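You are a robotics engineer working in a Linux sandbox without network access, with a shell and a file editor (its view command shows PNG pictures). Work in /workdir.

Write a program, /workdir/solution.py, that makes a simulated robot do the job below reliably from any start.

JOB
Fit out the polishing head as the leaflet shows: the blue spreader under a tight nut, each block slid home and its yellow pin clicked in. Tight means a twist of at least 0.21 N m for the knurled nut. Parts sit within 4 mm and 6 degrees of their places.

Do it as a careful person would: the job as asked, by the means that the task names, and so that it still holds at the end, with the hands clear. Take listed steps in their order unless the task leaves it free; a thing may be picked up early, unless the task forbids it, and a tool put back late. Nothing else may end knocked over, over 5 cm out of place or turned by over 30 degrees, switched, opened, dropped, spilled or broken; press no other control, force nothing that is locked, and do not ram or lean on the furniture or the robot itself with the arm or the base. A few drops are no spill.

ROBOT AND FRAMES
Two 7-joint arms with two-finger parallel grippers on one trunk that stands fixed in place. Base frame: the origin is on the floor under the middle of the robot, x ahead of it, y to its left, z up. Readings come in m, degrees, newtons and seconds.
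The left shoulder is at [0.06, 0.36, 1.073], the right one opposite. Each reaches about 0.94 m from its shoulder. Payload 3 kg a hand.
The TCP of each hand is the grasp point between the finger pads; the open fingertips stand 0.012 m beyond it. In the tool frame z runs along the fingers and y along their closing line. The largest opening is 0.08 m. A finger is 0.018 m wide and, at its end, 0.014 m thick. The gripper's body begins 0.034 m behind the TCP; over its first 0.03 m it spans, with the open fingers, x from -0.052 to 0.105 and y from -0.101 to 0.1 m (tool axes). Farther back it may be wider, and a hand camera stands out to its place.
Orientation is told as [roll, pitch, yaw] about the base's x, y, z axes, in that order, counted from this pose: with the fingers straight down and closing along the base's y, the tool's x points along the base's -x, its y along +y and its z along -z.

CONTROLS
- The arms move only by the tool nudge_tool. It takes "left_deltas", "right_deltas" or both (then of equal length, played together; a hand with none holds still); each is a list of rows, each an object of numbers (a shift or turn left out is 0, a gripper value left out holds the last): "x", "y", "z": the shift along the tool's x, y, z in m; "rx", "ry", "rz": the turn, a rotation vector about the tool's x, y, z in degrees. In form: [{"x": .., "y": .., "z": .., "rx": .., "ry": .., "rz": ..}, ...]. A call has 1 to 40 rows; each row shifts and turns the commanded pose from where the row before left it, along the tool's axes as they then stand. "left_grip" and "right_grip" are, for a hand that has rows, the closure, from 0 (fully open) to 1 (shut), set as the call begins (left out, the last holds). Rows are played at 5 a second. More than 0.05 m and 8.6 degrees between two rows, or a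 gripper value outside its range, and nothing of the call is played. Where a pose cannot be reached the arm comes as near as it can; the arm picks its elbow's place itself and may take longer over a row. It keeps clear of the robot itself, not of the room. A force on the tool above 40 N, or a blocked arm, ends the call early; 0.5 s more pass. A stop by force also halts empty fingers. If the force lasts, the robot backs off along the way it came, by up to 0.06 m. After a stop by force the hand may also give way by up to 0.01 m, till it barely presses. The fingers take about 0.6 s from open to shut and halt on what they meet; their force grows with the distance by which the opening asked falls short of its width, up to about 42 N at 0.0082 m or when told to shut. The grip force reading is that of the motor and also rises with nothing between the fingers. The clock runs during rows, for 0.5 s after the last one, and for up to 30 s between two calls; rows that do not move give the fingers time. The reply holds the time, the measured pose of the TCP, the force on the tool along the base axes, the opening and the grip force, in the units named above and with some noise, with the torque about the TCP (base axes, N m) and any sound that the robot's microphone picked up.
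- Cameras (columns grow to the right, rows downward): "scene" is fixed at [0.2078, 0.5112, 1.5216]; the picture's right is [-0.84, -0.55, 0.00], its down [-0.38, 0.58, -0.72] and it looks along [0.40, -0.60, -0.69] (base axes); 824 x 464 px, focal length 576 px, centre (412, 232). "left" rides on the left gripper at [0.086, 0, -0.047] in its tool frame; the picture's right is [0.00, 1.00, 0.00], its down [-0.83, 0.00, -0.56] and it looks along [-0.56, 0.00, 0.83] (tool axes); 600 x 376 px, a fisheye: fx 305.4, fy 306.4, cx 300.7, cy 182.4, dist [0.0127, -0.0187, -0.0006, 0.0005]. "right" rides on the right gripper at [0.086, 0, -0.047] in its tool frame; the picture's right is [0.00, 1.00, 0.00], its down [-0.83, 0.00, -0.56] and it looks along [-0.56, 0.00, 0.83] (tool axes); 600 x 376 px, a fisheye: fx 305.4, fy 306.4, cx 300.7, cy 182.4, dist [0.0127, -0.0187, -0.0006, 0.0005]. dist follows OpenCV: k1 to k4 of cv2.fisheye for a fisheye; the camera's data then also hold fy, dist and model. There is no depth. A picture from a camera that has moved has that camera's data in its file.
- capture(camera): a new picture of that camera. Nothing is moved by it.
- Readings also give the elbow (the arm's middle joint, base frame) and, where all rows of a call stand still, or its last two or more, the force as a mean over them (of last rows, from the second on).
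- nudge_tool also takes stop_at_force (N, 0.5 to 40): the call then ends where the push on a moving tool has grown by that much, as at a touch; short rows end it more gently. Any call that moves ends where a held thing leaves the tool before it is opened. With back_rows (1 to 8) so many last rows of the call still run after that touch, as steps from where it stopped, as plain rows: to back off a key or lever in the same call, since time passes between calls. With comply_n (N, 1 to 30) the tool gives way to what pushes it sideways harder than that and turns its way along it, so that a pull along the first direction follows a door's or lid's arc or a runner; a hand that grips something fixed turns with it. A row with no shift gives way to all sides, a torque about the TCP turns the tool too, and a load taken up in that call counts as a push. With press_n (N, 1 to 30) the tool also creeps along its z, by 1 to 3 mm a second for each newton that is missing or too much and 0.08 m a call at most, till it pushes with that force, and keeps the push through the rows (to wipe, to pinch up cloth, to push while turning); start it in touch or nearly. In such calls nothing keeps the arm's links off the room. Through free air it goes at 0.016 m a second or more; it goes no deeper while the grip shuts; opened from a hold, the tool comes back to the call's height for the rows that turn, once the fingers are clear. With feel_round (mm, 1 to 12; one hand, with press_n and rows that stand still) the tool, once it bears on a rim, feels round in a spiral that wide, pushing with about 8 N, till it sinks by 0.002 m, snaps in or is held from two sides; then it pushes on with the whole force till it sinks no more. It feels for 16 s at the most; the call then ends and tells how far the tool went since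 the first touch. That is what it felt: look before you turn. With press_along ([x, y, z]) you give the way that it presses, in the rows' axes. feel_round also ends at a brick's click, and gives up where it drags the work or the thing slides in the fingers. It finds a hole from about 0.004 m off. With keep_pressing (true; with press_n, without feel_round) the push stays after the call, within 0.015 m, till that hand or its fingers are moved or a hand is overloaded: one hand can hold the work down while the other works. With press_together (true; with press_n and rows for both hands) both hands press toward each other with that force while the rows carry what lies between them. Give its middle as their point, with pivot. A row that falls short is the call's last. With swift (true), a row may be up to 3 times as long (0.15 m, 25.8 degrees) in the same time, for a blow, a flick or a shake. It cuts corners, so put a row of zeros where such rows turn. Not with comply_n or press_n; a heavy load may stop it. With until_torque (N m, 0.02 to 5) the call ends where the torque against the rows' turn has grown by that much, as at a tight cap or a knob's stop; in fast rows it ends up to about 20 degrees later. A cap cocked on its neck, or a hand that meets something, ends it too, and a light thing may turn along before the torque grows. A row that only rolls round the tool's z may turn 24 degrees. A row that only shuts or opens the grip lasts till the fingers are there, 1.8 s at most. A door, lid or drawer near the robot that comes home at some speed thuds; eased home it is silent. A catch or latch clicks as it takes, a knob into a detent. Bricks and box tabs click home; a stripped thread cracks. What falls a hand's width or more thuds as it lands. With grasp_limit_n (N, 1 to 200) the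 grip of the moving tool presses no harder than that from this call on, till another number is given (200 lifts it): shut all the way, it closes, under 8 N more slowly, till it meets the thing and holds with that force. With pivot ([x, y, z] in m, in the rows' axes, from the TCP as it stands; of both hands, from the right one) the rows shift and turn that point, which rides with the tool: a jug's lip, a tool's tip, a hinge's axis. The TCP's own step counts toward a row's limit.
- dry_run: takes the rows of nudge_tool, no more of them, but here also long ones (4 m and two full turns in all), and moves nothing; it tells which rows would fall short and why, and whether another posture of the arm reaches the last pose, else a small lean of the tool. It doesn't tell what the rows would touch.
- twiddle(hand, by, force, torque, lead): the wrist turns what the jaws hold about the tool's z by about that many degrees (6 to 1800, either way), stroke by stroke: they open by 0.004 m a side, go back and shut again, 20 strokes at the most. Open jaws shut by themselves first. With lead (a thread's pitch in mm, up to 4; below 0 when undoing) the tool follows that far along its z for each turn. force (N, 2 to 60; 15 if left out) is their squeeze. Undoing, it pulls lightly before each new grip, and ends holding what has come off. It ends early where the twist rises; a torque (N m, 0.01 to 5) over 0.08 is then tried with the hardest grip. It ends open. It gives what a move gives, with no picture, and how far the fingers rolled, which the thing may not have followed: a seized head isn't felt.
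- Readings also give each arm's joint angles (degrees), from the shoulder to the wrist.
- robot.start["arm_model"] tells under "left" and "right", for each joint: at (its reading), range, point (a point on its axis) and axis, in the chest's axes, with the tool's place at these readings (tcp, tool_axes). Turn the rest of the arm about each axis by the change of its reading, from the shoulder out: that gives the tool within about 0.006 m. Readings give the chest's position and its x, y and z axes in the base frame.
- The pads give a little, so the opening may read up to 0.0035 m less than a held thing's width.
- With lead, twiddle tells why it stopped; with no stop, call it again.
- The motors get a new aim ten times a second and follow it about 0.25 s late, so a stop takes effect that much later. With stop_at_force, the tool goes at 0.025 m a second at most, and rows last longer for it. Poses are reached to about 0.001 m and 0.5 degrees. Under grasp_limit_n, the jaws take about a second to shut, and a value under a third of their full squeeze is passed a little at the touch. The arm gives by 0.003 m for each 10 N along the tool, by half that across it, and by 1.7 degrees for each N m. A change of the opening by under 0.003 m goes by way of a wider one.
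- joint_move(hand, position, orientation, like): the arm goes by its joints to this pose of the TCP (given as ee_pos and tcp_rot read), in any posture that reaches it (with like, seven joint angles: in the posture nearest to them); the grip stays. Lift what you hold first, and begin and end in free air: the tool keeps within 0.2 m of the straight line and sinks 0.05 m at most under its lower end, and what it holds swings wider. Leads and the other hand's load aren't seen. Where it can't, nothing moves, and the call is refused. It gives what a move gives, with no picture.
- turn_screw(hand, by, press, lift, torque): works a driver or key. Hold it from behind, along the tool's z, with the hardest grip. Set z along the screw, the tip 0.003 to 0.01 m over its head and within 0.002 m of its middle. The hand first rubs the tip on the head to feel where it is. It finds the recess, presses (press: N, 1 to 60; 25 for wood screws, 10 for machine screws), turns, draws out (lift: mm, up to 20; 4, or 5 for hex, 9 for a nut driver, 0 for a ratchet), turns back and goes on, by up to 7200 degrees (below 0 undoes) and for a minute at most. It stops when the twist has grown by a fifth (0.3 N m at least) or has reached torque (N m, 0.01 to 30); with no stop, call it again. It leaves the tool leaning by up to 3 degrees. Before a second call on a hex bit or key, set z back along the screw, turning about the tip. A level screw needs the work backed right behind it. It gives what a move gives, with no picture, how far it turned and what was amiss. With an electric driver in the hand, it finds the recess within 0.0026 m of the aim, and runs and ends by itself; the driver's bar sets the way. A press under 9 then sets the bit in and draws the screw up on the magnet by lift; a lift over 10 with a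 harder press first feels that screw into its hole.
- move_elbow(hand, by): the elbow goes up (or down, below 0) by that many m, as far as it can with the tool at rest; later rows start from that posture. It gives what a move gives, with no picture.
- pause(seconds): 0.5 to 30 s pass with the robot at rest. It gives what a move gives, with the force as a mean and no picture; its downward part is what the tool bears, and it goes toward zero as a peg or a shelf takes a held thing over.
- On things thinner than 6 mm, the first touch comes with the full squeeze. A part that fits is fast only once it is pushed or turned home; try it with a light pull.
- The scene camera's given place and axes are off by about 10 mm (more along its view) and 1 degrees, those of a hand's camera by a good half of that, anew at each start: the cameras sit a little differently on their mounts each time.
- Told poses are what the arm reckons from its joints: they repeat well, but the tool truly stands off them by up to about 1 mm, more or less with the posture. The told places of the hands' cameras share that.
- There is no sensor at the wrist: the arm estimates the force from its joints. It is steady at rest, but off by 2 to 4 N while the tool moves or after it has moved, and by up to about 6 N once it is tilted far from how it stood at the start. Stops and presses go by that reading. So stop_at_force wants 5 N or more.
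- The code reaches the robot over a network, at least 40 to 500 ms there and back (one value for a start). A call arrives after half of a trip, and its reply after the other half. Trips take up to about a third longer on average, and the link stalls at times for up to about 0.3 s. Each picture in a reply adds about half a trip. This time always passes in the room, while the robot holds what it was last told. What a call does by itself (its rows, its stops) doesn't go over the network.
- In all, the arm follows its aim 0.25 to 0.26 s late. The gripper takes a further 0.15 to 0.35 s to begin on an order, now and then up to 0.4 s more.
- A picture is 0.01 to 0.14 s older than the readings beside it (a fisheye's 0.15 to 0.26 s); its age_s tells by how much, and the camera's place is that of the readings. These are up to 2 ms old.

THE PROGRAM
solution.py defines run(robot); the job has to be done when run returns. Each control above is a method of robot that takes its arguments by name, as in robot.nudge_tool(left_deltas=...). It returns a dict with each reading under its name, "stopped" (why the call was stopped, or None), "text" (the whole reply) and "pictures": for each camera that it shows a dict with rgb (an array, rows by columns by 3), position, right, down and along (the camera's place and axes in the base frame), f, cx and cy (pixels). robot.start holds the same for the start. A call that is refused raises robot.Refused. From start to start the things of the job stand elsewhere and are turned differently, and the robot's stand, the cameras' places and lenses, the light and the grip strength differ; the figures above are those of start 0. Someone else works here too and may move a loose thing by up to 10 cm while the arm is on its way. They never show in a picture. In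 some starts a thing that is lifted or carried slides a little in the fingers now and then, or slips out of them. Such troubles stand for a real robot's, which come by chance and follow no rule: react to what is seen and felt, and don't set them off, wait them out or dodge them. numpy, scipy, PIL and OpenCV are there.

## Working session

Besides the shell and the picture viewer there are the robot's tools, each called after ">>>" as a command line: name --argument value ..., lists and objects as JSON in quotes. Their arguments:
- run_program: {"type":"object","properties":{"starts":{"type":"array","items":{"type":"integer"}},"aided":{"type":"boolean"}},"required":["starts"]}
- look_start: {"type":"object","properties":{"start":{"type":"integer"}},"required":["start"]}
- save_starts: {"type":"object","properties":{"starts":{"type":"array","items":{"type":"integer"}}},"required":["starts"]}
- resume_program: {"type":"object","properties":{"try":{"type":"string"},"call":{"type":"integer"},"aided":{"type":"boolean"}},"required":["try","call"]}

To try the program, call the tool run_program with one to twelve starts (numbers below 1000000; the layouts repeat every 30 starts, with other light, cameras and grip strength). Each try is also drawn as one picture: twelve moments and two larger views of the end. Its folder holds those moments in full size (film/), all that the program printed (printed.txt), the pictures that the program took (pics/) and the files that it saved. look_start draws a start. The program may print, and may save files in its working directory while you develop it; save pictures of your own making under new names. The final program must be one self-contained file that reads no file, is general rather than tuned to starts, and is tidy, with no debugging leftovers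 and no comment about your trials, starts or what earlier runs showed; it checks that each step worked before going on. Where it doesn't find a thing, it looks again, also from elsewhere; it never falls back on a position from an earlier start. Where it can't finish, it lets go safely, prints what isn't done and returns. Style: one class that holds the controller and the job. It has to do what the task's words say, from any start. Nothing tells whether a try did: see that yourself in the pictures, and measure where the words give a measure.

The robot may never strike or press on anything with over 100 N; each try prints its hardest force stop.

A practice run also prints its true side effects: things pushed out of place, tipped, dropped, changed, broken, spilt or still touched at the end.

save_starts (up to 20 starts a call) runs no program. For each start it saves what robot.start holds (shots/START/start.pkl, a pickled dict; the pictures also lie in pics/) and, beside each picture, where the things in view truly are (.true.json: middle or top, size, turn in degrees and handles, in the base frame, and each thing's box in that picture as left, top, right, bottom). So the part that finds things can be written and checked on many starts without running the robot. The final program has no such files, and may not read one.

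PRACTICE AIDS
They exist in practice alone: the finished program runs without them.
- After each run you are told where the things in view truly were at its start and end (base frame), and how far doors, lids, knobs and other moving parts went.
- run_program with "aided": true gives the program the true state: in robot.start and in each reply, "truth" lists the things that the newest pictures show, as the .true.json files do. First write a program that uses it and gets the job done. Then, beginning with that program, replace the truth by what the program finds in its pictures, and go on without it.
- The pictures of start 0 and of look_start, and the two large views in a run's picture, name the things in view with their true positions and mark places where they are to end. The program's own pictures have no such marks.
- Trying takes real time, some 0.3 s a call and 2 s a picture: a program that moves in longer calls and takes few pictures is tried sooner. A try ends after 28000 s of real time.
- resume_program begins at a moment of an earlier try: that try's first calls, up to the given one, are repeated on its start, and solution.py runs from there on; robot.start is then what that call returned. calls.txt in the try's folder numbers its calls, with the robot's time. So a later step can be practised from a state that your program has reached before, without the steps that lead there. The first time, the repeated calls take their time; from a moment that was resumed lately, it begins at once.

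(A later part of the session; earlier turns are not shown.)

```bash
cd /workdir/dev && sed -n 1,420p part2.py
```

```text
class HeadFitter:
    """The controller and the job."""

    def __init__(self, robot):
        self.robot = robot
        self.state = robot.start
        self.arm = {hand: self.read_arm(hand) for hand in HANDS}
        self.mount = {camera: np.zeros(6) for camera in robot.start["pictures"]}
        self.neutral = {}
        self.bench = BENCH_Z
        self.head, self.slot_yaw = None, 0.0
        self.head_for = {}
        self.loose, self.fitted = [], []
        self.clutter = set()
        self.firm_ground = []
        self.aim = {}
        self.held = None
        self.failed, self.ratings = [], {}
        self.unsettled, self.last_seen = set(), None

    # ---- moving

    def read_arm(self, hand):
        model = self.robot.start["arm_model"][hand]
        points, fingers = np.array(model["point"]), np.array(model["tool_axes"])[2]
        wrist_to_tcp = np.array(model["tcp"]) - points[5]
        length = wrist_to_tcp @ fingers
        shoulder = np.array(self.robot.start["chest position"]) + points[1]
        forearm = points[5] - points[3]
        return Record(shoulder=shoulder, upper=np.linalg.norm(points[3] - points[1]), fore=np.linalg.norm(forearm),
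                      crook=np.arccos(abs(forearm @ model["axis"][4]) / np.linalg.norm(forearm)),
                      length=length, offset=np.linalg.norm(wrist_to_tcp - length * fingers),
                      roll_range=model["range"][6],
                      rest=shoulder + ([0.33, 0.0, -0.02] if hand == "right" else [0.30, 0.26, -0.02]))

    def azimuth(self, hand, point):
        return bearing(point - self.arm[hand].shoulder)

    def middle_yaw(self, hand, point):
        """The yaw at a point that leaves the wrist as much room to turn one way as the other."""
        return self.azimuth(hand, point) - SIDE[hand] * np.mean(self.arm[hand].roll_range)

    def slack(self, hand, tcp, yaw, lean):
        """How much farther the arm could stretch at a pose; below zero it cannot take the pose well."""
        arm, axes = self.arm[hand], tool_axes(yaw, lean)
        to_flange = tcp - arm.length * axes[:, 2] - arm.shoulder
        free_roll = SIDE[hand] * (bearing(to_flange) - yaw)
        roll = free_roll + wrap(bearing([-to_flange @ axes[:, 0], SIDE[hand] * to_flange @ axes[:, 1]]) - free_roll)
        allowed = np.clip(roll, arm.roll_range[0] + 4, arm.roll_range[1] - 4)
        if abs(roll - allowed) > 12:
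            return -1.0
        a = np.radians(allowed)
        wrist = to_flange - arm.offset * (SIDE[hand] * np.sin(a) * axes[:, 1] - np.cos(a) * axes[:, 0])
        distance = np.linalg.norm(wrist)
        cosine = (arm.fore ** 2 + distance ** 2 - arm.upper ** 2) / (2 * arm.fore * distance)
        forearm_dip = np.arcsin(-wrist[2] / distance) + np.arccos(min(cosine, 1.0)) + arm.crook
        fingers_dip = np.arctan2(-axes[2, 2], axes[:, 2] @ heading(bearing(wrist)))
        if distance < 0.28 or np.degrees(fingers_dip - forearm_dip) < 12:
            return -1.0
        return arm.upper + arm.fore - distance

    def tcp(self, hand):
        return np.array(self.state[hand + "_ee_pos"], float)

    def axes(self, hand):
        roll, pitch, yaw = self.state[hand + "_tcp_rot"]
        return tool_axes(yaw, pitch, roll)

    def pose(self, hand):
        """The measured pose, its yaw counted on through full turns of the wrist."""
        _, lean, yaw = self.state[hand + "_tcp_rot"]
        swing, bend, roll = self.state[hand + "_joint angles"][4:]
        expected = self.azimuth(hand, self.tcp(hand)) - SIDE[hand] * (roll + swing * np.cos(np.radians(bend)))
        return self.tcp(hand), expected + wrap(yaw - expected), lean

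    def rows_through(self, hand, poses, step, turn):
        """Rows for nudge_tool that lead through the given poses."""
        last, axes = self.pose(hand), self.axes(hand)
        here, rows = last[0], []
        aim = self.aim.get(hand)
        if aim is not None and np.linalg.norm(aim[0] - here) < 0.002:
            # Rows shift the commanded pose, which lies between the last aim and the measured pose.
            here = (here + aim[0]) / 2
            axes = Rotation.from_matrix([axes, tool_axes(*aim[1:])]).mean().as_matrix()
        for pose in poses:
            swing = np.hypot(pose[1] - last[1], pose[2] - last[2])
            count = int(max(1, np.ceil(np.linalg.norm(pose[0] - last[0]) / step), np.ceil(swing / turn)))
            for share in np.arange(1, count + 1) / count:
                there, yaw, lean = (a + share * (b - a) for a, b in zip(last, pose))
                new_axes = tool_axes(yaw, lean)
                values = [*((there - here) @ axes), *Rotation.from_matrix(axes.T @ new_axes).as_rotvec(degrees=True)]
                rows.append(dict(zip(("x", "y", "z", "rx", "ry", "rz"), map(float, values))))
                here, axes = there, new_axes
            last = pose
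        return rows

    def play(self, hand, rows, opening=None, **options):
        """Plays rows; tells whether they ran to their end."""
        if any(rows) or options:
            self.aim[hand] = None
        if opening is not None:
            options[hand + "_grip"] = float(np.clip(1 - opening / 0.08, 0, 1))
        for first in range(0, len(rows), 40):
            self.state = self.robot.nudge_tool(**{hand + "_deltas": rows[first:first + 40]}, **options)
            if self.state["stopped"]:
                return False
        return True

    def move(self, hand, *poses, step=0.045, turn=7.5, rest=0, **options):
        reached = self.play(hand, self.rows_through(hand, poses, step, turn) + [{}] * rest, **options)
        if reached:
            self.aim[hand] = poses[-1]
        return reached

    def glide(self, hand, *poses, **options):
        """A move that should meet nothing."""
        if not self.move(hand, *poses, rest=1, **options):
            raise RuntimeError(f"the {hand} arm was stopped: {self.state['stopped']}")

    def settle(self, hand, pose):
        """Brings the tool exactly to a pose nearby, unless it meets something."""
        for _ in range(3):
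            if np.linalg.norm(self.tcp(hand) - pose[0]) < 0.0007 or not self.feel(hand, pose, force=10.0, step=0.006):
                break
        turn = Rotation.from_matrix(self.axes(hand).T @ tool_axes(*pose[1:])).magnitude()
        if np.linalg.norm(self.tcp(hand) - pose[0]) > 0.004 or np.degrees(turn) > 5:
            raise RuntimeError(f"the {hand} arm falls short of its aim")

    def feel(self, hand, pose, force=6.0, step=0.003):
        """Moves until the pose is reached or something is met; tells whether it was reached."""
        return self.move(hand, pose, step=step, rest=1, stop_at_force=force)

    def grip(self, hand, opening):
        """Sets the fingers and tells the width between them."""
        self.play(hand, [{}] * 2, opening=opening)
        return self.state[hand + "_grip_width"]

    def rise(self, hand, height):
        self.glide(hand, raised(self.pose(hand), height), step=0.012)

    def travel(self, hand, tcp, yaw, lean, **options):
        """Goes to a pose over the top of the work, turning the wrist where the arm has room to."""
        here, yaw0, lean0 = self.pose(hand)
        depth = max(-(hand_points(0.08)[:, :3] @ tool_axes(0, tilt)[2]).min() for tilt in (lean0, lean))
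        first, last = (np.array([p[0], p[1], max(p[2], self.bench + CARRY_HEIGHT + depth)]) for p in (here, tcp))
        poses = [(first, yaw0, lean0)] if first[2] > here[2] else []
        shoulder = self.arm[hand].shoulder
        for share in np.linspace(0, 1, 7)[1:-1]:
            point, way, tilt = (a + share * (b - a) for a, b in zip((first, yaw0, lean0), (last, yaw, lean)))
            while self.slack(hand, point, way, tilt) < 0 < tilt - 5 and flat_distance(point, shoulder) < 0.75:
                tilt -= 5
            while -1 < self.slack(hand, point, way, tilt) < 0.02:
                point = point + 0.005 * heading(bearing(shoulder - point))
            poses.append((point, way, tilt))
        poses.append((last, yaw, lean))
        if last[2] > tcp[2]:
            poses.append((tcp, yaw, lean))
        self.glide(hand, *poses, **options)

    def park(self, hand):
        """Takes a hand out of the other arm's way, into a posture with the elbow up."""
        place = self.arm[hand].rest
        if np.linalg.norm(self.tcp(hand) - place) < 0.02:
            return
        yaw = self.azimuth(hand, place)
        tcp, way, lean = self.pose(hand)
        if tcp[2] < self.bench + 0.2:
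            inward = 0.03 * heading(bearing(self.arm[hand].shoulder - tcp)) * (self.slack(hand, tcp, way, lean) < 0.05)
            self.travel(hand, np.r_[(tcp + inward)[:2], self.bench + 0.2], way, lean)
        try:
            self.state = self.robot.joint_move(hand=hand, position=place.tolist(), orientation=[0.0, 0.0, yaw],
                                               like=[SIDE[hand] * yaw, -25.0, 0.0, 148.0, 0.0, 58.0, 0.0])
        except self.robot.Refused:
            self.travel(hand, place, yaw, 0.0)

    def use(self, hand):
        """Clears the way for a hand."""
        self.park("left" if hand == "right" else "right")

    # ---- seeing

    def look(self, hand):
        """A picture from a hand's camera, taken once the arm has come to rest."""
        self.state = self.robot.pause(seconds=0.5)
        picture = self.robot.capture(camera=hand)["pictures"][hand]
        if hand not in self.neutral:
            self.neutral[hand] = np.median(log_colours(picture["rgb"])[:260], axis=(0, 1))
        return make_view(picture, self.mount[hand], self.neutral[hand])

    def among(self, view, thing=None):
        """The view with all that may hide a thing in it."""
        return changed(view, blockers=self.columns(self.others(thing) if thing else self.fitted))

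    def stand(self, hand, target, turn, lean, distance):
        """The pose from which a hand's camera looks at a point."""
        yaw = self.azimuth(hand, target) + SIDE[hand] * turn
        return target - tool_axes(yaw, lean) @ (CAMERA + distance * np.array([-0.5, 0.0, 0.866])), yaw, lean

    def look_at(self, hand, target, turn, lean, distance):
        """Takes a picture of a point with open fingers, or from as near to it as the arm reaches."""
        self.use(hand)
        tcp, yaw, lean = self.stand(hand, target, turn, lean, distance)
        shoulder = self.arm[hand].shoulder
        way = heading(bearing(shoulder - target)) * np.sign(flat_distance(tcp, shoulder) - 0.55)
        for _ in range(20):
            if self.slack(hand, tcp, yaw, lean) < 0.04:
                tcp = tcp + 0.01 * way
        self.travel(hand, tcp, yaw, lean, opening=0.08)
        return self.look(hand)

    def look_down(self, target):
        """Takes a wide picture of a point with the nearer hand, as nearly from above as that reaches."""
        hand = self.nearer_hand(target)
        lean = next((lean for lean in range(20, -15, -5)
                     if self.slack(hand, *self.stand(hand, target, 0, lean, 0.26)) > 0.04), -15)
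        return self.look_at(hand, target, 0, lean, 0.26)

    def nearer_hand(self, point):
        return min(HANDS, key=lambda hand: flat_distance(point, self.arm[hand].shoulder))

    def find_head(self):
        """Finds the head roughly by the pattern of its rails."""
        xs, ys, yaws = np.arange(0.1, 1.1, 0.003), np.arange(-0.6, 0.6, 0.003), np.arange(0.0, 90.0, 6.0)
        z = self.bench + DISC_HEIGHT + RAIL_TOP / 2
        scores = [match_head(make_view(picture, self.mount[camera], 0.0), xs, ys, z, yaws)
                  for camera, picture in self.robot.start["pictures"].items()]
        stands = [("right", 0.50, -0.15, 15.0), ("right", 0.58, -0.20, 0.0), ("right", 0.42, -0.25, 25.0),
                  ("left", 0.50, 0.15, 15.0), ("left", 0.58, 0.30, 0.0), ("left", 0.42, 0.20, 25.0)]
        for hand, x, y, lean in stands:
            self.use(hand)
            self.travel(hand, np.array([x, y, self.bench + 0.32]), 0.0, lean)
            scores.append(match_head(self.look(hand), xs, ys, z, yaws))
            best = np.max(scores, axis=0)
            k, i, j = np.unravel_index(np.argmax(best), best.shape)
            if best[k, i, j] > 0.6:
                self.head, self.slot_yaw = np.array([xs[i], ys[j], self.bench + DISC_HEIGHT]), yaws[k]
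                self.neutral.clear()
                return
        raise RuntimeError("the polishing head was not found")

    def calibrate(self, hand):
        """Measures the head, and how the hand's camera sits on its mount, from the four pin holes."""
        views, fit = [], np.r_[self.head, self.slot_yaw, self.mount[hand]]
        start = fit.copy()
        spread = np.array([0.02, 0.02, 0.0002 if self.head_for else 0.001, 5.0, *[0.005] * 3, *[0.012] * 3])

        def misfit(x):
            holes = hole_places(x[:3], x[3])
            errors = [project(remounted(view, x[4:]), holes[k]) - pixel for view, k, pixel in marks]
            return np.concatenate([*errors, 0.3 * (x - start) / spread])

        stands = [(0, 25, 0.26), (-70, 0, 0.19), (10, 0, 0.16), (90, 10, 0.19), (170, 8, 0.19),
                  (130, 15, 0.24), (45, 25, 0.22)]
        for count, stand in enumerate(stands, 1):
            views.append(self.look_at(hand, fit[:3], *stand))
            for reach in (0.02, 0.004):
                marks = []
                for view in views:
                    view = remounted(view, fit[4:])
                    for k, guess in enumerate(hole_places(fit[:3], fit[3])):
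                        hole = find_hole(view, guess, HOLE_RADIUS, reach)
                        if hole is not None:
                            marks.append((view, k, project(view, hole)))
                result = least_squares(misfit, fit, loss="cauchy" if reach < 0.01 else "soft_l1", x_scale=spread)
                fit = result.x
            good = np.sum(np.hypot(*result.fun[:2 * len(marks)].reshape(-1, 2).T) < 1.0)
            if count >= 5 and good >= 13:
                break
        if good < 9:
            raise RuntimeError(f"the {hand} camera could not make out the holes of the head")
        if not self.head_for:
            self.head, self.slot_yaw, self.bench = fit[:3], fit[3], fit[2] - DISC_HEIGHT
        self.mount[hand], self.head_for[hand] = fit[4:], fit[:3]
        for view in views:
            self.take_stock(remounted(view, fit[4:]))

    def head_error(self, hand, view, near):
        """How far the head lies from its noted place for this arm as it now stands, by the holes in view."""
        errors, weights = [self.head_for[hand] - self.head], [0.3]
        for guess in hole_places(self.head, self.slot_yaw):
            hole = find_hole(view, guess, HOLE_RADIUS, 0.003)
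            if hole is not None and flat_distance(hole, guess) < 0.003:
                errors.append(hole - guess)
                weights.append(3.0 if flat_distance(hole, near) < 0.01 else 0.5)
        return np.average(errors, axis=0, weights=weights) * [1, 1, 0]

    def in_work_area(self, point):
        x, y, _ = point - self.head
        return -0.4 < x < LEAFLET_FOOT and -0.26 < y < 0.6

    def is_astray(self, thing):
        """Whether a thing is anywhere but upright on the bench, or in the rack if it is a pin."""
        return bool(thing.tilt) or abs(thing.place[2] - self.bench - KINDS[thing.name].rest) > 0.003

    def take_stock(self, view):
        """Notes the loose things and the low clutter that a view shows around the head."""
        for old in list(self.loose):
            sight = self.among(view, old)
            if (np.linalg.norm(old.place - view.origin) < 0.3 and exposure(sight, old) > 0.95
                    and measure([sight], old).score < 0.3):
                self.forget(old)
        for thing in detect(self.among(view), self.bench):
            if not self.in_work_area(thing.place) or flat_distance(thing.place, self.head) < DISC_RADIUS:
                continue
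            same = [old for old in self.loose if flat_distance(old.place, thing.place) < 0.02
                    and (old.name == "rack") == (thing.name == "rack")]
            if any(map(self.is_astray, same)) or (thing.name in self.unsettled and not same):
                continue
            if all(thing.score / thing.range > old.score / old.range or thing.range < 0.22 for old in same):
                self.forget(*same)
                self.loose.append(thing)
        rows, columns = np.nonzero(cv2.erode(view.masks["salmon"], np.ones((3, 3))) > 0.7)
        points = cast(view, np.c_[columns, rows], self.bench + 0.005)
        steep = np.hypot(*(points - view.origin)[:, :2].T) < view.origin[2] - self.bench
        self.clutter.update(map(tuple, np.round(points[steep, :2] / 0.006).astype(int)))

    def forget(self, *things):
        self.loose = [old for old in self.loose if not any(old is thing for thing in things)]

    def others(self, thing):
        return [other for other in self.loose + self.fitted if not is_same(other, thing)]

    def missing(self):
        """The kinds of which a part has been neither fitted nor found."""
        names = [thing.name for thing in self.loose + self.fitted]
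        return [name for name, count in COUNTS.items() if names.count(name) < count]

    def examine(self, view, name, spot):
        """Looks from three more sides at a spot that a view shows, and notes the part if it lies there."""
        def merit(pose):
            rays = np.array([eye_of(pose)] + [other.origin for other in views]) - spot
            rays /= np.linalg.norm(rays, axis=1)[:, None]
            return np.arccos(min((rays[1:] @ rays[0]).max(), 1.0)) - 1.5 * self.hidden(pose, guess, view.blockers)

        hand, views = self.nearer_hand(spot), [view]
        guess = part(name, spot - KINDS[name].hull.mean(0) + 0.005 * UP)
        stands = [self.stand(hand, spot, turn, lean, 0.2) for turn, lean in product(range(-60, 181, 40), (-10, 5, 22))]
        stands = [pose for pose in stands
                  if self.slack(hand, *pose) > 0.03 and self.clearance(pose, 0.08, view.blockers) > 0.02]
        self.use(hand)
        for _ in range(min(3, len(stands))):
            self.travel(hand, *max(stands, key=merit), opening=0.08)
            views.append(changed(self.look(hand), blockers=view.blockers))
        thing = locate(views, name, spot, self.bench)
        if thing.score > 0.55 and not any(is_same(thing, other) for other in self.loose + self.fitted):
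            self.loose.append(thing)

    def survey(self):
        """Looks over the bench from one place after another until all parts are known.

        Parts of an unsettled kind may have fallen and lie anyhow, so each is examined from several sides.
        """
        def take_in(view):
            self.take_stock(view)
            view = changed(view, blockers=self.columns(self.loose + self.fitted))
            for name in self.unsettled:
                for spot in traces(view, name, self.loose + self.fitted, self.bench):
                    if name in self.missing() and self.in_work_area(spot) and seen.count(nearest(spot)) < 2:
                        seen.append(nearest(spot))
                        self.examine(view, name, spot)

        def nearest(spot):
            return next((old for old in seen if flat_distance(old, spot) < 0.02), tuple(spot))

        seen = []
        stands = [("left", -0.10, 0.26, 0.32), ("left", -0.01, 0.14, 0.22), ("right", -0.12, -0.02, 0.30),
                  ("right", 0.0, -0.14, 0.22), ("left", -0.06, 0.44, 0.26), ("left", -0.16, 0.12, 0.22),
                  ("right", -0.18, -0.10, 0.22), ("left", 0.06, 0.14, 0.18)]
        if self.last_seen is not None:
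            around = [self.last_seen, *(self.head + [x, y, 0.0] for x, y in ((-0.15, 0.0), (0.04, 0.1), (0.04, -0.1)))]
            for target in sorted(around, key=lambda point: flat_distance(point, self.last_seen)):
                if self.missing():
                    take_in(self.look_down(np.r_[target[:2], self.bench + 0.03]))
        for hand, x, y, distance in stands:
            if self.missing():
                take_in(self.look_at(hand, self.head + [x, y, -DISC_HEIGHT], 0, 20, distance))

    # ---- planning

    def columns(self, things, clutter=()):
        """The head, some things and the clutter, as upright columns."""
        x, y, z = self.head
        rows = [(x, y, 0, DISC_RADIUS, DISC_RADIUS, DISC_RADIUS, z), (x, y, 0, 0.005, 0.005, 0.005, z + STUD_TOP),
                (x, y, self.slot_yaw, HUB_HALF, HUB_HALF, 0, z + HUB_TOP)]
        for yaw, side in product(self.slot_yaw + 90.0 * np.arange(4), (-0.5, 0.5)):
            middle = self.head + turned(yaw) @ [(RAIL_START + RAIL_END) / 2, side * (RAIL_INNER + RAIL_OUTER), 0]
            rows.append((*middle[:2], yaw, (RAIL_END - RAIL_START) / 2, (RAIL_OUTER - RAIL_INNER) / 2, 0, z + RAIL_TOP))
        for thing in things:
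            rows += columns_of(thing)
        rows += [(0.006 * i, 0.006 * j, 0, 0.004, 0.004, 0.004, self.bench + 0.01) for i, j in clutter]
        return np.array(rows)

    def clearance(self, pose, opening, columns):
        """The least room around the hand at a pose."""
        tcp, yaw, lean = pose
        shape = hand_points(round(opening, 3))
        points = tcp + shape[:, :3] @ tool_axes(yaw, lean).T
        points[:, 2] -= shape[:, 3]
        if points[:, 2].min() < self.bench:
            return -1.0
        reach = np.where(columns[:, 6] > points[shape[:, 3] > 0, 2].min() - 0.01, 0.13, 0.06)
        near = np.hypot(*(columns[:, :2] - tcp[:2]).T) - columns[:, 3] < reach
        # Heights are known much better than places, so room underneath counts four times.
        room = gaps(points * [1, 1, 4], columns[near] * [1, 1, 1, 1, 1, 1, 4]).min(1, initial=1.0) - shape[:, 3]
        to_leaflet = (self.head - points + [LEAFLET_FOOT, 0, -DISC_HEIGHT]) @ turned(pitch=LEAFLET_SLOPE)[:, 0]
        return min(room.min(), to_leaflet.min())

    def hidden(self, pose, thing, columns):
        """The share of a thing that the hand's camera cannot see at a pose."""
        return 1 - in_sight(eye_of(pose), hull_of(thing), columns).mean()

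    def best_yaw(self, hand, grasp, spot, columns):
        """The least cost of holding a part at a spot, which is a thing or a seat, and the tool's yaw for that."""
        best, is_seat = (np.inf, None), hasattr(spot, "entry")
        if flat_distance(spot.place, self.arm["left" if hand == "right" else "right"].rest) < 0.27:
            return best
        middle, favourite = self.middle_yaw(hand, spot.place), self.azimuth(hand, spot.place)
        if is_seat and spot.final and spot.name == "nut":
            favourite = middle + NUT_STROKE / 2
        stops = [changed(spot, place=place) for place in (spot.entry if is_seat else [spot.place])]
```

```bash
cd /workdir/dev && sed -n 420,871p part2.py
```

```text
        stops = [changed(spot, place=place) for place in (spot.entry if is_seat else [spot.place])]
        sweep = 0.0 if is_seat else grasp.sweep
        plays = [0.006] if is_seat else np.linspace(0.012, 0.08 - grasp.width, 3) if sweep else [0.012]
        turns = [(grasp.turn, grasp.width)] if spot.tilt % 180 else KINDS[spot.name].turns
        for turn, width in turns:
            yaw = middle + wrap(spot.yaw + turn - middle)
            poses = [holding(grasp, stop, yaw, sweep) for stop in stops]
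            slack = min(self.slack(hand, *pose) for pose in poses)
            if width != grasp.width or slack < 0.004:
                continue
            cost = 40 * (1 - ramp(slack, 0, 0.035)) ** 2 + 0.02 * abs(yaw - favourite)
            cost += 30 * sum(tried == hand and flat_distance(place, spot.place) < 0.01 and abs(way - yaw) < 25
                             for tried, place, way in self.failed)
            if is_seat and spot.final:
                cost += 3 + 3 * np.cos(np.radians(turn)) * (spot.name in ("block", "pin"))
            if cost >= best[0]:
                continue
            room = min(self.clearance(pose, width + play, columns) for pose, play in product(poses, plays))
            if room > (0.0 if is_seat and spot.name != "pin" else -0.004):
                cost += 40 * (1 - min(room / 0.006, 1.0)) ** 2
                if not is_seat and cost < best[0]:
                    cost += 30 * self.hidden(raised(poses[0], HOVER), spot, columns) ** 2
                best = min(best, (cost, yaw), key=lambda pair: pair[0])
        return best

    def plan(self, things, seat, without=None, limit=np.inf):
        """The best way of taking one of the things and setting it on a seat with one hand, or None."""
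        def rated(spot, columns, *more):
            key = (hand, grasp.lean, grasp.offset, grasp.width, grasp.turn, *spot.place, spot.yaw, spot.tilt, *more)
            if key not in self.ratings:
                self.ratings[key] = self.best_yaw(hand, grasp, spot, columns)
            return self.ratings[key]

        best = None
        at_seat = self.columns(self.others(without) if without else self.loose + self.fitted, self.clutter)
        for thing in things:
            at_thing = self.columns(self.others(without or thing), self.clutter)
            for grasp, hand in product(grasps(thing, seat), HANDS):
                cost = grasp.cost + 3 * (np.linalg.norm(self.tcp(hand) - self.arm[hand].rest) < 0.02)
                if cost >= limit or (thing.tilt and cost + rated(thing, at_thing, grasp.sweep)[0] >= limit):
                    continue
                placing, place_yaw = rated(seat, at_seat)
                if cost + placing < limit:
                    picking, pick_yaw = rated(thing, at_thing, grasp.sweep)
                    if cost + placing + picking < limit:
                        limit = cost + placing + picking
                        best = changed(grasp, hand=hand, cost=limit, thing=thing, seat=seat,
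                                       pick_yaw=pick_yaw, place_yaw=place_yaw)
        return best

    def bench_seats(self, thing):
        """Free places on the bench for a thing, the roomiest and handiest first.

        A tilted pin is to lie flat there. Another tilted thing is raised so far that it falls upright.
        """
        tilt = 90 if thing.name == "pin" and 0 < thing.tilt < 180 else max(0, thing.tilt - 65)
        low, high = extent_of(changed(thing, tilt=tilt))
        columns = self.columns(self.others(thing), self.clutter)
        ground = cv2.convexHull(np.array(self.firm_ground, np.float32))
        spots = level_grid(np.arange(-0.3, 0.0, 0.02), np.arange(-0.2, 0.45, 0.02), 0.0).reshape(-1, 3)
        spots = np.array([p for p in spots + self.head - DISC_HEIGHT * UP
                          if cv2.pointPolygonTest(ground, (float(p[0]), float(p[1])), True) > -0.005])
        room = gaps(spots, columns).min(1) - np.hypot(*(high - low)[:2]) / 2
        order = np.argsort(0.1 * np.hypot(spots[:, 0] - 0.55, spots[:, 1]) - np.minimum(room, 0.075 if tilt else 0.035))
        yaws = range(0, 360, 45) if tilt else range(0, 180, 45) if thing.name == "block" else [0]
        seats = []
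        for i, yaw in product(order[room[order] > 0.005][:12], yaws):
            place = spots[i] - turned(yaw) @ np.r_[(low + high)[:2] / 2, low[2]]
            seats.append(part(thing.name, place, yaw, tilt, thing.spin * bool(tilt), entry=[place], leans=None, final=False))
        return seats

    def disc_seats(self):
        """Places between the blocks where a hand that leans far can stand a pin upright."""
        places = self.head + 0.085 * heading(self.slot_yaw + np.arange(45.0, 360.0, 90.0))
        return [part("pin", place, entry=[place], leans=None, final=False) for place in places]

    def plan_among(self, thing, seats, without=None, limit=np.inf):
        """The best way of taking a thing to any of the seats, or None."""
        best = None
        for seat in seats:
            best = self.plan([thing], seat, without, best.cost - 10 if best else limit) or best
        return best

    def plan_by_bench(self, thing, seats, limit=np.inf):
        """A way to a free place on the bench from which the thing can go on to one of the seats, or None."""
        for stop in self.bench_seats(thing):
            there = part(stop.name, stop.place, stop.yaw, 90 * (stop.name == "pin" and stop.tilt > 0))
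            first = self.plan([thing], stop, limit=limit)
            if first and self.plan_among(there, seats, thing, limit):
                return first
        return None

    def plan_for(self, seats):
        """The next move towards the open seats of a kind. What has gone astray is cleared up first."""
        things, self.ratings = [thing for thing in self.loose if thing.name == seats[0].name], {}
        for thing in filter(self.is_astray, things):
            height = thing.place[2] - self.bench
            straight = thing.name == "pin" and (not thing.tilt or thing.tilt == 90 and height < 0.012)
            goals = seats + self.disc_seats() if thing.name == "pin" and thing.tilt else seats
            for limit in (60, np.inf):
                plan = (straight and self.plan_among(thing, goals, thing, limit)
                        or (thing.tilt or height > 0.003) and self.plan_by_bench(thing, goals, limit))
                if plan:
                    return plan
        things = [thing for thing in things if not self.is_astray(thing)]
        best = self.plan(things, seats[0])
        for thing in things:
            if thing.name != "pin" and (best is None or best.cost > 70):
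                first = self.plan_by_bench(thing, seats[:1], best.cost - 20 if best else np.inf)
                if first:
                    return first
        if best is None:
            raise RuntimeError(f"no {seats[0].name} could be found and brought to its place")
        return best

    # ---- handling

    def pick(self, plan):
        """Takes the planned thing; tells whether it was still as planned for."""
        hand, thing, opening = plan.hand, plan.thing, 0.08 if plan.sweep else plan.width + 0.012
        self.last_seen = thing.place
        self.use(hand)
        pose = holding(plan, thing, plan.pick_yaw, plan.sweep)
        room = self.clearance(pose, opening, self.columns(self.others(thing)))
        hover = HOVER if self.hidden(raised(pose, HOVER), thing, self.columns(self.others(thing))) < 0.5 else 0.12
        self.travel(hand, *raised(pose, hover), opening=opening)
        above = self.among(self.look(hand), thing)
        seen = measure([above], thing)
        self.forget(thing)
        if seen.score > 0.45:
            self.loose.append(seen)
        self.take_stock(above)
        if thing.name == "spreader" and seen.score > 0.45 and not thing.tilt and seen.star < 0.02:
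            raise RuntimeError("the spreader lies upside down")
        period = 360.0 if thing.tilt else KINDS[thing.name].period
        turn = wrap(seen.yaw - thing.yaw, period) if period else 0.0
        if seen.score <= 0.45 or flat_distance(seen.place, thing.place) > 0.008 or abs(turn) > 15:
            return False
        pose = holding(plan, seen, plan.pick_yaw + turn, plan.sweep)
        if self.clearance(pose, opening, self.columns(self.others(seen))) < min(room - 0.002, 0.0):
            return False
        self.glide(hand, raised(pose, 0.035))
        self.feel(hand, raised(pose, 0.002), force=7.0, step=0.005)
        if self.tcp(hand)[2] - pose[0][2] > 0.005:
            raise RuntimeError(f"the fingers met something on their way down to the {thing.name}")
        near = self.among(self.look(hand), seen)
        if exposure(near, seen) > 0.6:
            closer = measure([above, near], seen, free_height=True)
            if closer.score < 0.3:
                raise RuntimeError(f"the {thing.name} is not between the fingers")
            if thing.name != "pin":
                seen = changed(closer, place=np.r_[closer.place[:2], max(closer.place[2], seen.place[2])])
        self.settle(hand, holding(plan, seen, pose[1], plan.sweep))
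        if abs(self.grip(hand, 0.0) - plan.width + 0.001) > 0.003:
            raise RuntimeError(f"the fingers missed the {thing.name}")
        self.forget(*[other for other in self.loose if is_same(other, seen)])
        seen.place = seen.place + plan.sweep * heading(pose[1] + 90)
        self.held, plan.thing, plan.pick_yaw = plan, seen, pose[1]
        gripped = self.look(hand)
        plan.in_hand = (seen.place - self.tcp(hand)) @ self.axes(hand) * [1, 0, 1] - [0, plan.offset[1], 0]
        plan.sag = sag(gripped, self.held_part(plan, seen, plan.pick_yaw))
        self.lift(plan)
        return True

    def lift(self, plan):
        """Lifts the held part, first drawing it out from under the rim of the disc or the lips of the rails."""
        thing, (tcp, yaw, lean) = plan.thing, self.pose(plan.hand)
        column = np.array(columns_of(thing)[0])
        outward = heading(bearing(column[:3] - self.head))
        extent = np.abs(outward @ turned(thing.yaw))[:2] @ (column[3:5] - column[5]) + column[5]
        clear = 0.0
        if thing.place[2] < self.head[2] - 0.02 and (thing.name != "pin" or self.is_astray(thing)):
            clear, tcp = DISC_RADIUS + extent + 0.003, tcp + 0.003 * UP
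        elif thing.name == "block" and thing.place[2] < self.head[2] + 0.003:
            clear = BLOCK_ENTRY
        tcp = tcp + max(0.0, clear - flat_distance(column, self.head)) * outward
        self.glide(plan.hand, (tcp, yaw, lean), (tcp + 0.02 * UP, yaw, lean), step=0.005)

    def held_part(self, plan, spot, yaw):
        """The part in the hand, while the tool is turned as it would be to hold it at a spot with that yaw."""
        place = self.tcp(plan.hand) + self.axes(plan.hand) @ plan.in_hand
        return part(spot.name, place, spot.yaw if spot.tilt else plan.thing.yaw + yaw - plan.pick_yaw, spot.tilt, plan.thing.spin)

    def bring(self, plan, spot, yaw, height):
        """Carries the held part to a height over a spot; gives the pose that would set it there."""
        hand = plan.hand
        pose = holding(plan, spot, yaw)
        self.travel(hand, *raised(pose, height + 0.012))
        view = self.look(hand)
        if not self.holds(plan):
            raise RuntimeError(f"the {spot.name} has left the fingers")
        slid = sag(view, self.held_part(plan, spot, yaw)) - plan.sag
        if slid > 0.004:
            plan.in_hand = plan.in_hand - slid * UP @ self.axes(hand)
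        tcp = spot.place - tool_axes(*pose[1:]) @ plan.in_hand
        if flat_distance(spot.place, self.head) < DISC_RADIUS:
            tcp += self.head_error(hand, view, spot.place)
        self.settle(hand, raised((tcp, *pose[1:]), height))
        return tcp, *pose[1:]

    def press(self, hand, force, **options):
        """Pushes straight down with a force."""
        down = [float(value) for value in -UP @ self.axes(hand)]
        self.play(hand, [{}] * 5, press_n=force, press_along=down, **options)

    def release(self, plan):
        self.grip(plan.hand, plan.width + 0.006)
        self.held = None
        self.rise(plan.hand, 0.04)

    def set_down(self, plan, spot, yaw):
        """Sets the held part on the bench, or back where it was taken from."""
        hand = plan.hand
        pose = self.bring(plan, spot, yaw, 0.016)
        self.feel(hand, raised(pose, -0.003))
        if spot.name == "pin" and not self.is_astray(spot) and self.tcp(hand)[2] - pose[0][2] > 0.006:
            self.press(hand, 8.0, feel_round=5.0)
        self.release(plan)
        self.last_seen = spot.place
        self.take_stock(self.look(hand))

    def fit_spreader(self, plan):
        hand = plan.hand
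        pose = self.bring(plan, plan.seat, plan.place_yaw, STUD_TOP - HUB_TOP + 0.004)
        self.feel(hand, raised(pose, -0.003))
        if self.tcp(hand)[2] - pose[0][2] > 0.012:
            self.press(hand, 8.0, feel_round=4.0)
        if self.tcp(hand)[2] - pose[0][2] > 0.012:
            raise RuntimeError("the spreader did not go over the stud")
        self.release(plan)

    def roll(self, hand, angle, step, lead=0.0, shift=np.zeros(3), **options):
        """Turns the tool clockwise about its own axis, following a thread; tells how far it got."""
        before, count = self.pose(hand)[1], int(max(1, np.ceil(abs(angle) / step)))
        rows = [dict(zip("xyz", map(float, shift @ self.axes(hand))))] if shift.any() else []
        self.play(hand, rows + [{"rz": angle / count, "z": lead * angle / 360 / count}] * count, **options)
        return before - self.pose(hand)[1]

    def regrip_nut(self, plan, tcp, yaw, opening):
        """Opens the fingers, turns back to a yaw and takes the nut again."""
        hand = plan.hand
        self.grip(hand, plan.width + 0.01)
        self.held = None
        self.roll(hand, self.pose(hand)[1] - yaw, 24, shift=tcp - self.tcp(hand))
        self.grip(hand, opening)
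        if not self.holds(plan):
            raise RuntimeError("the nut is not on the stud")

    def tighten(self, plan, tcp, yaw):
        """Turns the nut slowly with the hardest grip; tells whether it withstood the torque twice running."""
        for angle in (60.0, 24.0):
            self.regrip_nut(plan, tcp, yaw, 0.0)
            self.roll(plan.hand, angle, 3, THREAD_PITCH, until_torque=NUT_TORQUE)
            if "torque" not in (self.state["stopped"] or ""):
                return False
            self.roll(plan.hand, 12.0, 3)
        return True

    def fit_nut(self, plan):
        hand = plan.hand
        pose = self.bring(plan, plan.seat, plan.place_yaw, THREAD_LENGTH + 0.005)
        if self.feel(hand, raised(pose, 0.003), step=0.002):
            raise RuntimeError("the nut missed the stud")
        self.play(hand, [{"z": 0.001}])
        tcp = np.r_[pose[0][:2], plan.seat.place[2] + 0.019]
        middle, wound = self.middle_yaw(hand, tcp), 0.0
        for _ in range(16):
            stroke = self.pose(hand)[1] - middle + NUT_STROKE / 2
            wound += self.roll(hand, stroke, 20, THREAD_PITCH, until_torque=0.3)
            nearly_home = wound * THREAD_PITCH / 360 > 0.85 * THREAD_LENGTH
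            if (self.state["stopped"] or nearly_home) and self.tighten(plan, tcp, middle + 30):
                self.release(plan)
                return
            self.regrip_nut(plan, tcp, middle + NUT_STROKE / 2, plan.width - 0.006)
        raise RuntimeError("the nut did not come tight")

    def fit_block(self, plan):
        hand, (entry, home) = plan.hand, plan.seat.entry
        tcp, yaw, lean = self.bring(plan, changed(plan.seat, place=entry), plan.place_yaw, RAIL_TOP + 0.003)
        self.feel(hand, (tcp - 0.003 * UP, yaw, lean))
        inward = (home - entry) / np.linalg.norm(home - entry)
        for force in (14.0, 20.0, 26.0):
            self.grip(hand, plan.width + 0.004)
            self.grip(hand, 0.0)
            goal = np.r_[(tcp + home - entry)[:2], self.tcp(hand)[2] - 0.0007]
            self.feel(hand, (goal + 0.006 * inward, yaw, lean), force=force)
            if (goal - self.tcp(hand)) @ inward < 0.003:
                self.release(plan)
                return
            self.feel(hand, (self.tcp(hand) - 0.004 * inward, yaw, lean), force=20.0)
        self.feel(hand, (goal + entry - home, yaw, lean), force=30.0)
        raise RuntimeError("the block did not slide home")

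    def fit_pin(self, plan):
        hand = plan.hand
        tcp, yaw, lean = self.bring(plan, plan.seat, plan.place_yaw, PIN_SHANK + 0.004)
        free = self.clearance((tcp, yaw, lean), plan.width, self.columns(self.fitted)) > 0.0005
        for shift in (0.0, 0.004, -0.004):
            pose = (tcp + shift * heading(yaw), yaw, lean)
            if shift:
                self.rise(hand, 0.005)
                self.glide(hand, raised(pose, self.tcp(hand)[2] - tcp[2]))
            self.feel(hand, raised(pose, 0.002), step=0.002)
            touch = self.tcp(hand)[2]
            self.press(hand, 20.0 if free else 8.0, feel_round=3.0)
            clicked = self.heard_click()
            if clicked or self.tcp(hand)[2] < max(touch - 0.004, tcp[2] + PIN_SHANK - 0.004):
                self.release(plan)
                if not clicked:
                    self.press_pin(hand, plan.seat, yaw, lean)
                return
        raise RuntimeError("the pin did not find its hole")

    def press_pin(self, hand, seat, yaw, lean):
        """Presses a pin that stands in its hole home with the shut fingertips."""
        self.grip(hand, 0.0)
        fingertip = tool_axes(yaw, lean) @ [-0.009 * np.clip(lean / 10, -1, 1), 0, 0.012]
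        pose = (seat.place + self.head_for[hand] - self.head + 0.036 * UP - fingertip, yaw, lean)
        self.settle(hand, raised(pose, 0.014))
        self.feel(hand, pose, step=0.002)
        self.press(hand, 28.0)
        home = self.heard_click() or self.tcp(hand)[2] < pose[0][2] + 0.002
        self.rise(hand, 0.04)
        self.grip(hand, 0.05)
        if not home:
            raise RuntimeError("the pin did not click in")

    def heard_click(self):
        return "snap" in str(self.state.get("heard"))

    # ---- the job

    def seats(self):
        """The places on the head, in the order of the leaflet; of blocks and pins, the farthest first."""
        def seat(name, entry, place, yaw=self.slot_yaw, leans=None):
            return part(name, place, yaw, entry=entry, leans=leans, final=True)

        hub = self.head + HUB_TOP * UP
        nut = hub + 0.009 * UP
        upright = next(([0] if lean == 0 else [lean, -lean] for lean in range(0, 9) for hand in HANDS
                        if self.slack(hand, nut + 0.016 * UP, self.azimuth(hand, nut), -lean) > 0.005), [0])
        seats = [seat("spreader", [hub], hub), seat("nut", [nut], nut, leans=upright)]
        slots = sorted(self.slot_yaw + 90.0 * np.arange(4),
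                       key=lambda yaw: -flat_distance(self.head + HOLE_ORBIT * heading(yaw), self.arm["right"].shoulder))
        for yaw in slots:
            entry, home = (self.head + radius * heading(yaw) for radius in (BLOCK_ENTRY, BLOCK_HOME))
            seats.append(seat("block", [entry, home], home, yaw))
        for yaw in slots:
            hole = self.head + HOLE_ORBIT * heading(yaw)
            seats.append(seat("pin", [hole - 0.006 * UP], hole - PIN_SHANK * UP, yaw))
        return seats

    def holds(self, plan):
        return abs(self.state[plan.hand + "_grip_width"] - plan.width + 0.001) < 0.004

    def recover(self, plan):
        """Puts back what is still held, takes the hand up, and marks the pose at which it went wrong."""
        hand = plan.hand
        self.unsettled.add(plan.thing.name)
        self.last_seen = self.tcp(hand)
        if not self.held or self.holds(plan):
            at_seat = flat_distance(self.tcp(hand), plan.seat.place) < flat_distance(self.tcp(hand), plan.thing.place)
            self.failed.append((hand, plan.seat.place, plan.place_yaw) if at_seat else (hand, plan.thing.place, plan.pick_yaw))
        try:
            if self.held and self.holds(plan):
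                self.rise(hand, 0.02)
                self.set_down(plan, plan.thing, plan.pick_yaw)
        except (RuntimeError, self.robot.Refused) as trouble:
            print("Trouble:", trouble)
        self.held = None
        self.grip(hand, min(0.08, self.state[hand + "_grip_width"] + 0.008))
        self.move(hand, raised(self.pose(hand), max(0.0, self.bench + 0.14 - self.tcp(hand)[2])), step=0.012)

    def shows_seated(self, hand, view, seat):
        """Whether a view shows the part on a seat."""
        view = self.among(view, seat)
        place = seat.place + self.head_error(hand, view, seat.place)
        seen = measure([view], changed(seat, place=place))
        askew = seat.name == "block" and abs(wrap(seen.yaw - seat.yaw, 180.0)) > 6
        return seen.score > 0.45 and flat_distance(seen.place, place) < 0.004 and not askew

    def is_seated(self, hand, view, seat):
        """Whether the part is on a seat; where the view leaves a doubt, the hand looks again from elsewhere."""
        return self.shows_seated(hand, view, seat) or any(
            self.shows_seated(hand, self.look_at(hand, self.head, turn, lean, 0.2), seat)
            for turn, lean in ((0, 15), (90, 10), (170, 8)))

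    def fit(self, seats):
        """Fits a part on one of the open seats of its kind, starting afresh after any trouble."""
        fitters = {"spreader": self.fit_spreader, "nut": self.fit_nut, "block": self.fit_block, "pin": self.fit_pin}
        for _ in range(12):
            plan = self.plan_for(seats)
            try:
                if self.pick(plan):
                    if plan.seat.final:
                        fitters[plan.seat.name](plan)
                        if not self.is_seated(plan.hand, self.look(plan.hand), plan.seat):
                            raise RuntimeError(f"the {plan.seat.name} is not in its place")
                        self.fitted.append(plan.seat)
                        return
                    self.set_down(plan, plan.seat, plan.place_yaw)
            except (RuntimeError, self.robot.Refused) as trouble:
                print("Trouble:", trouble)
                self.recover(plan)
            self.survey()
        raise RuntimeError(f"the {seats[0].name} could not be fitted")

    def open_seats(self, seats):
        return [seat for seat in seats if not any(seat is done for done in self.fitted)]

    def inspect(self):
        """Looks over the head and strikes out the parts that are no longer in their places."""
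        hand, view = self.nearer_hand(self.head), self.look_down(self.head)
        self.fitted = [seat for seat in self.fitted if self.is_seated(hand, view, seat)]
        self.last_seen = self.head

    def fit_out(self):
        self.find_head()
        for hand in HANDS:
            self.calibrate(hand)
        self.survey()
        self.firm_ground = [thing.place[:2] for thing in self.loose] + [self.head[:2]]
        self.unsettled = {"pin", *self.missing()}
        seats = self.seats()
        for _ in range(3):
            self.survey()
            while todo := self.open_seats(seats):
                self.fit([seat for seat in todo if seat.name == todo[0].name])
            self.inspect()
            if not self.open_seats(seats):
                return

    def withdraw(self, hand):
        try:
            self.park(hand)
        except (RuntimeError, self.robot.Refused) as trouble:
            print("Trouble:", trouble)

    def run(self):
        try:
            self.fit_out()
        except (RuntimeError, self.robot.Refused) as trouble:
            print("Giving up:", trouble)
        for hand in sorted(HANDS, key=lambda hand: -flat_distance(self.tcp(hand), self.arm[hand].rest)):
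            self.withdraw(hand)
        names = [seat.name for seat in self.fitted]
        undone = [f"{count - names.count(name)} x {name}" for name, count in COUNTS.items() if names.count(name) < count]
        print("Not fitted: " + ", ".join(undone) if undone else "The polishing head is fitted out.")


def run(robot):
    HeadFitter(robot).run()
```

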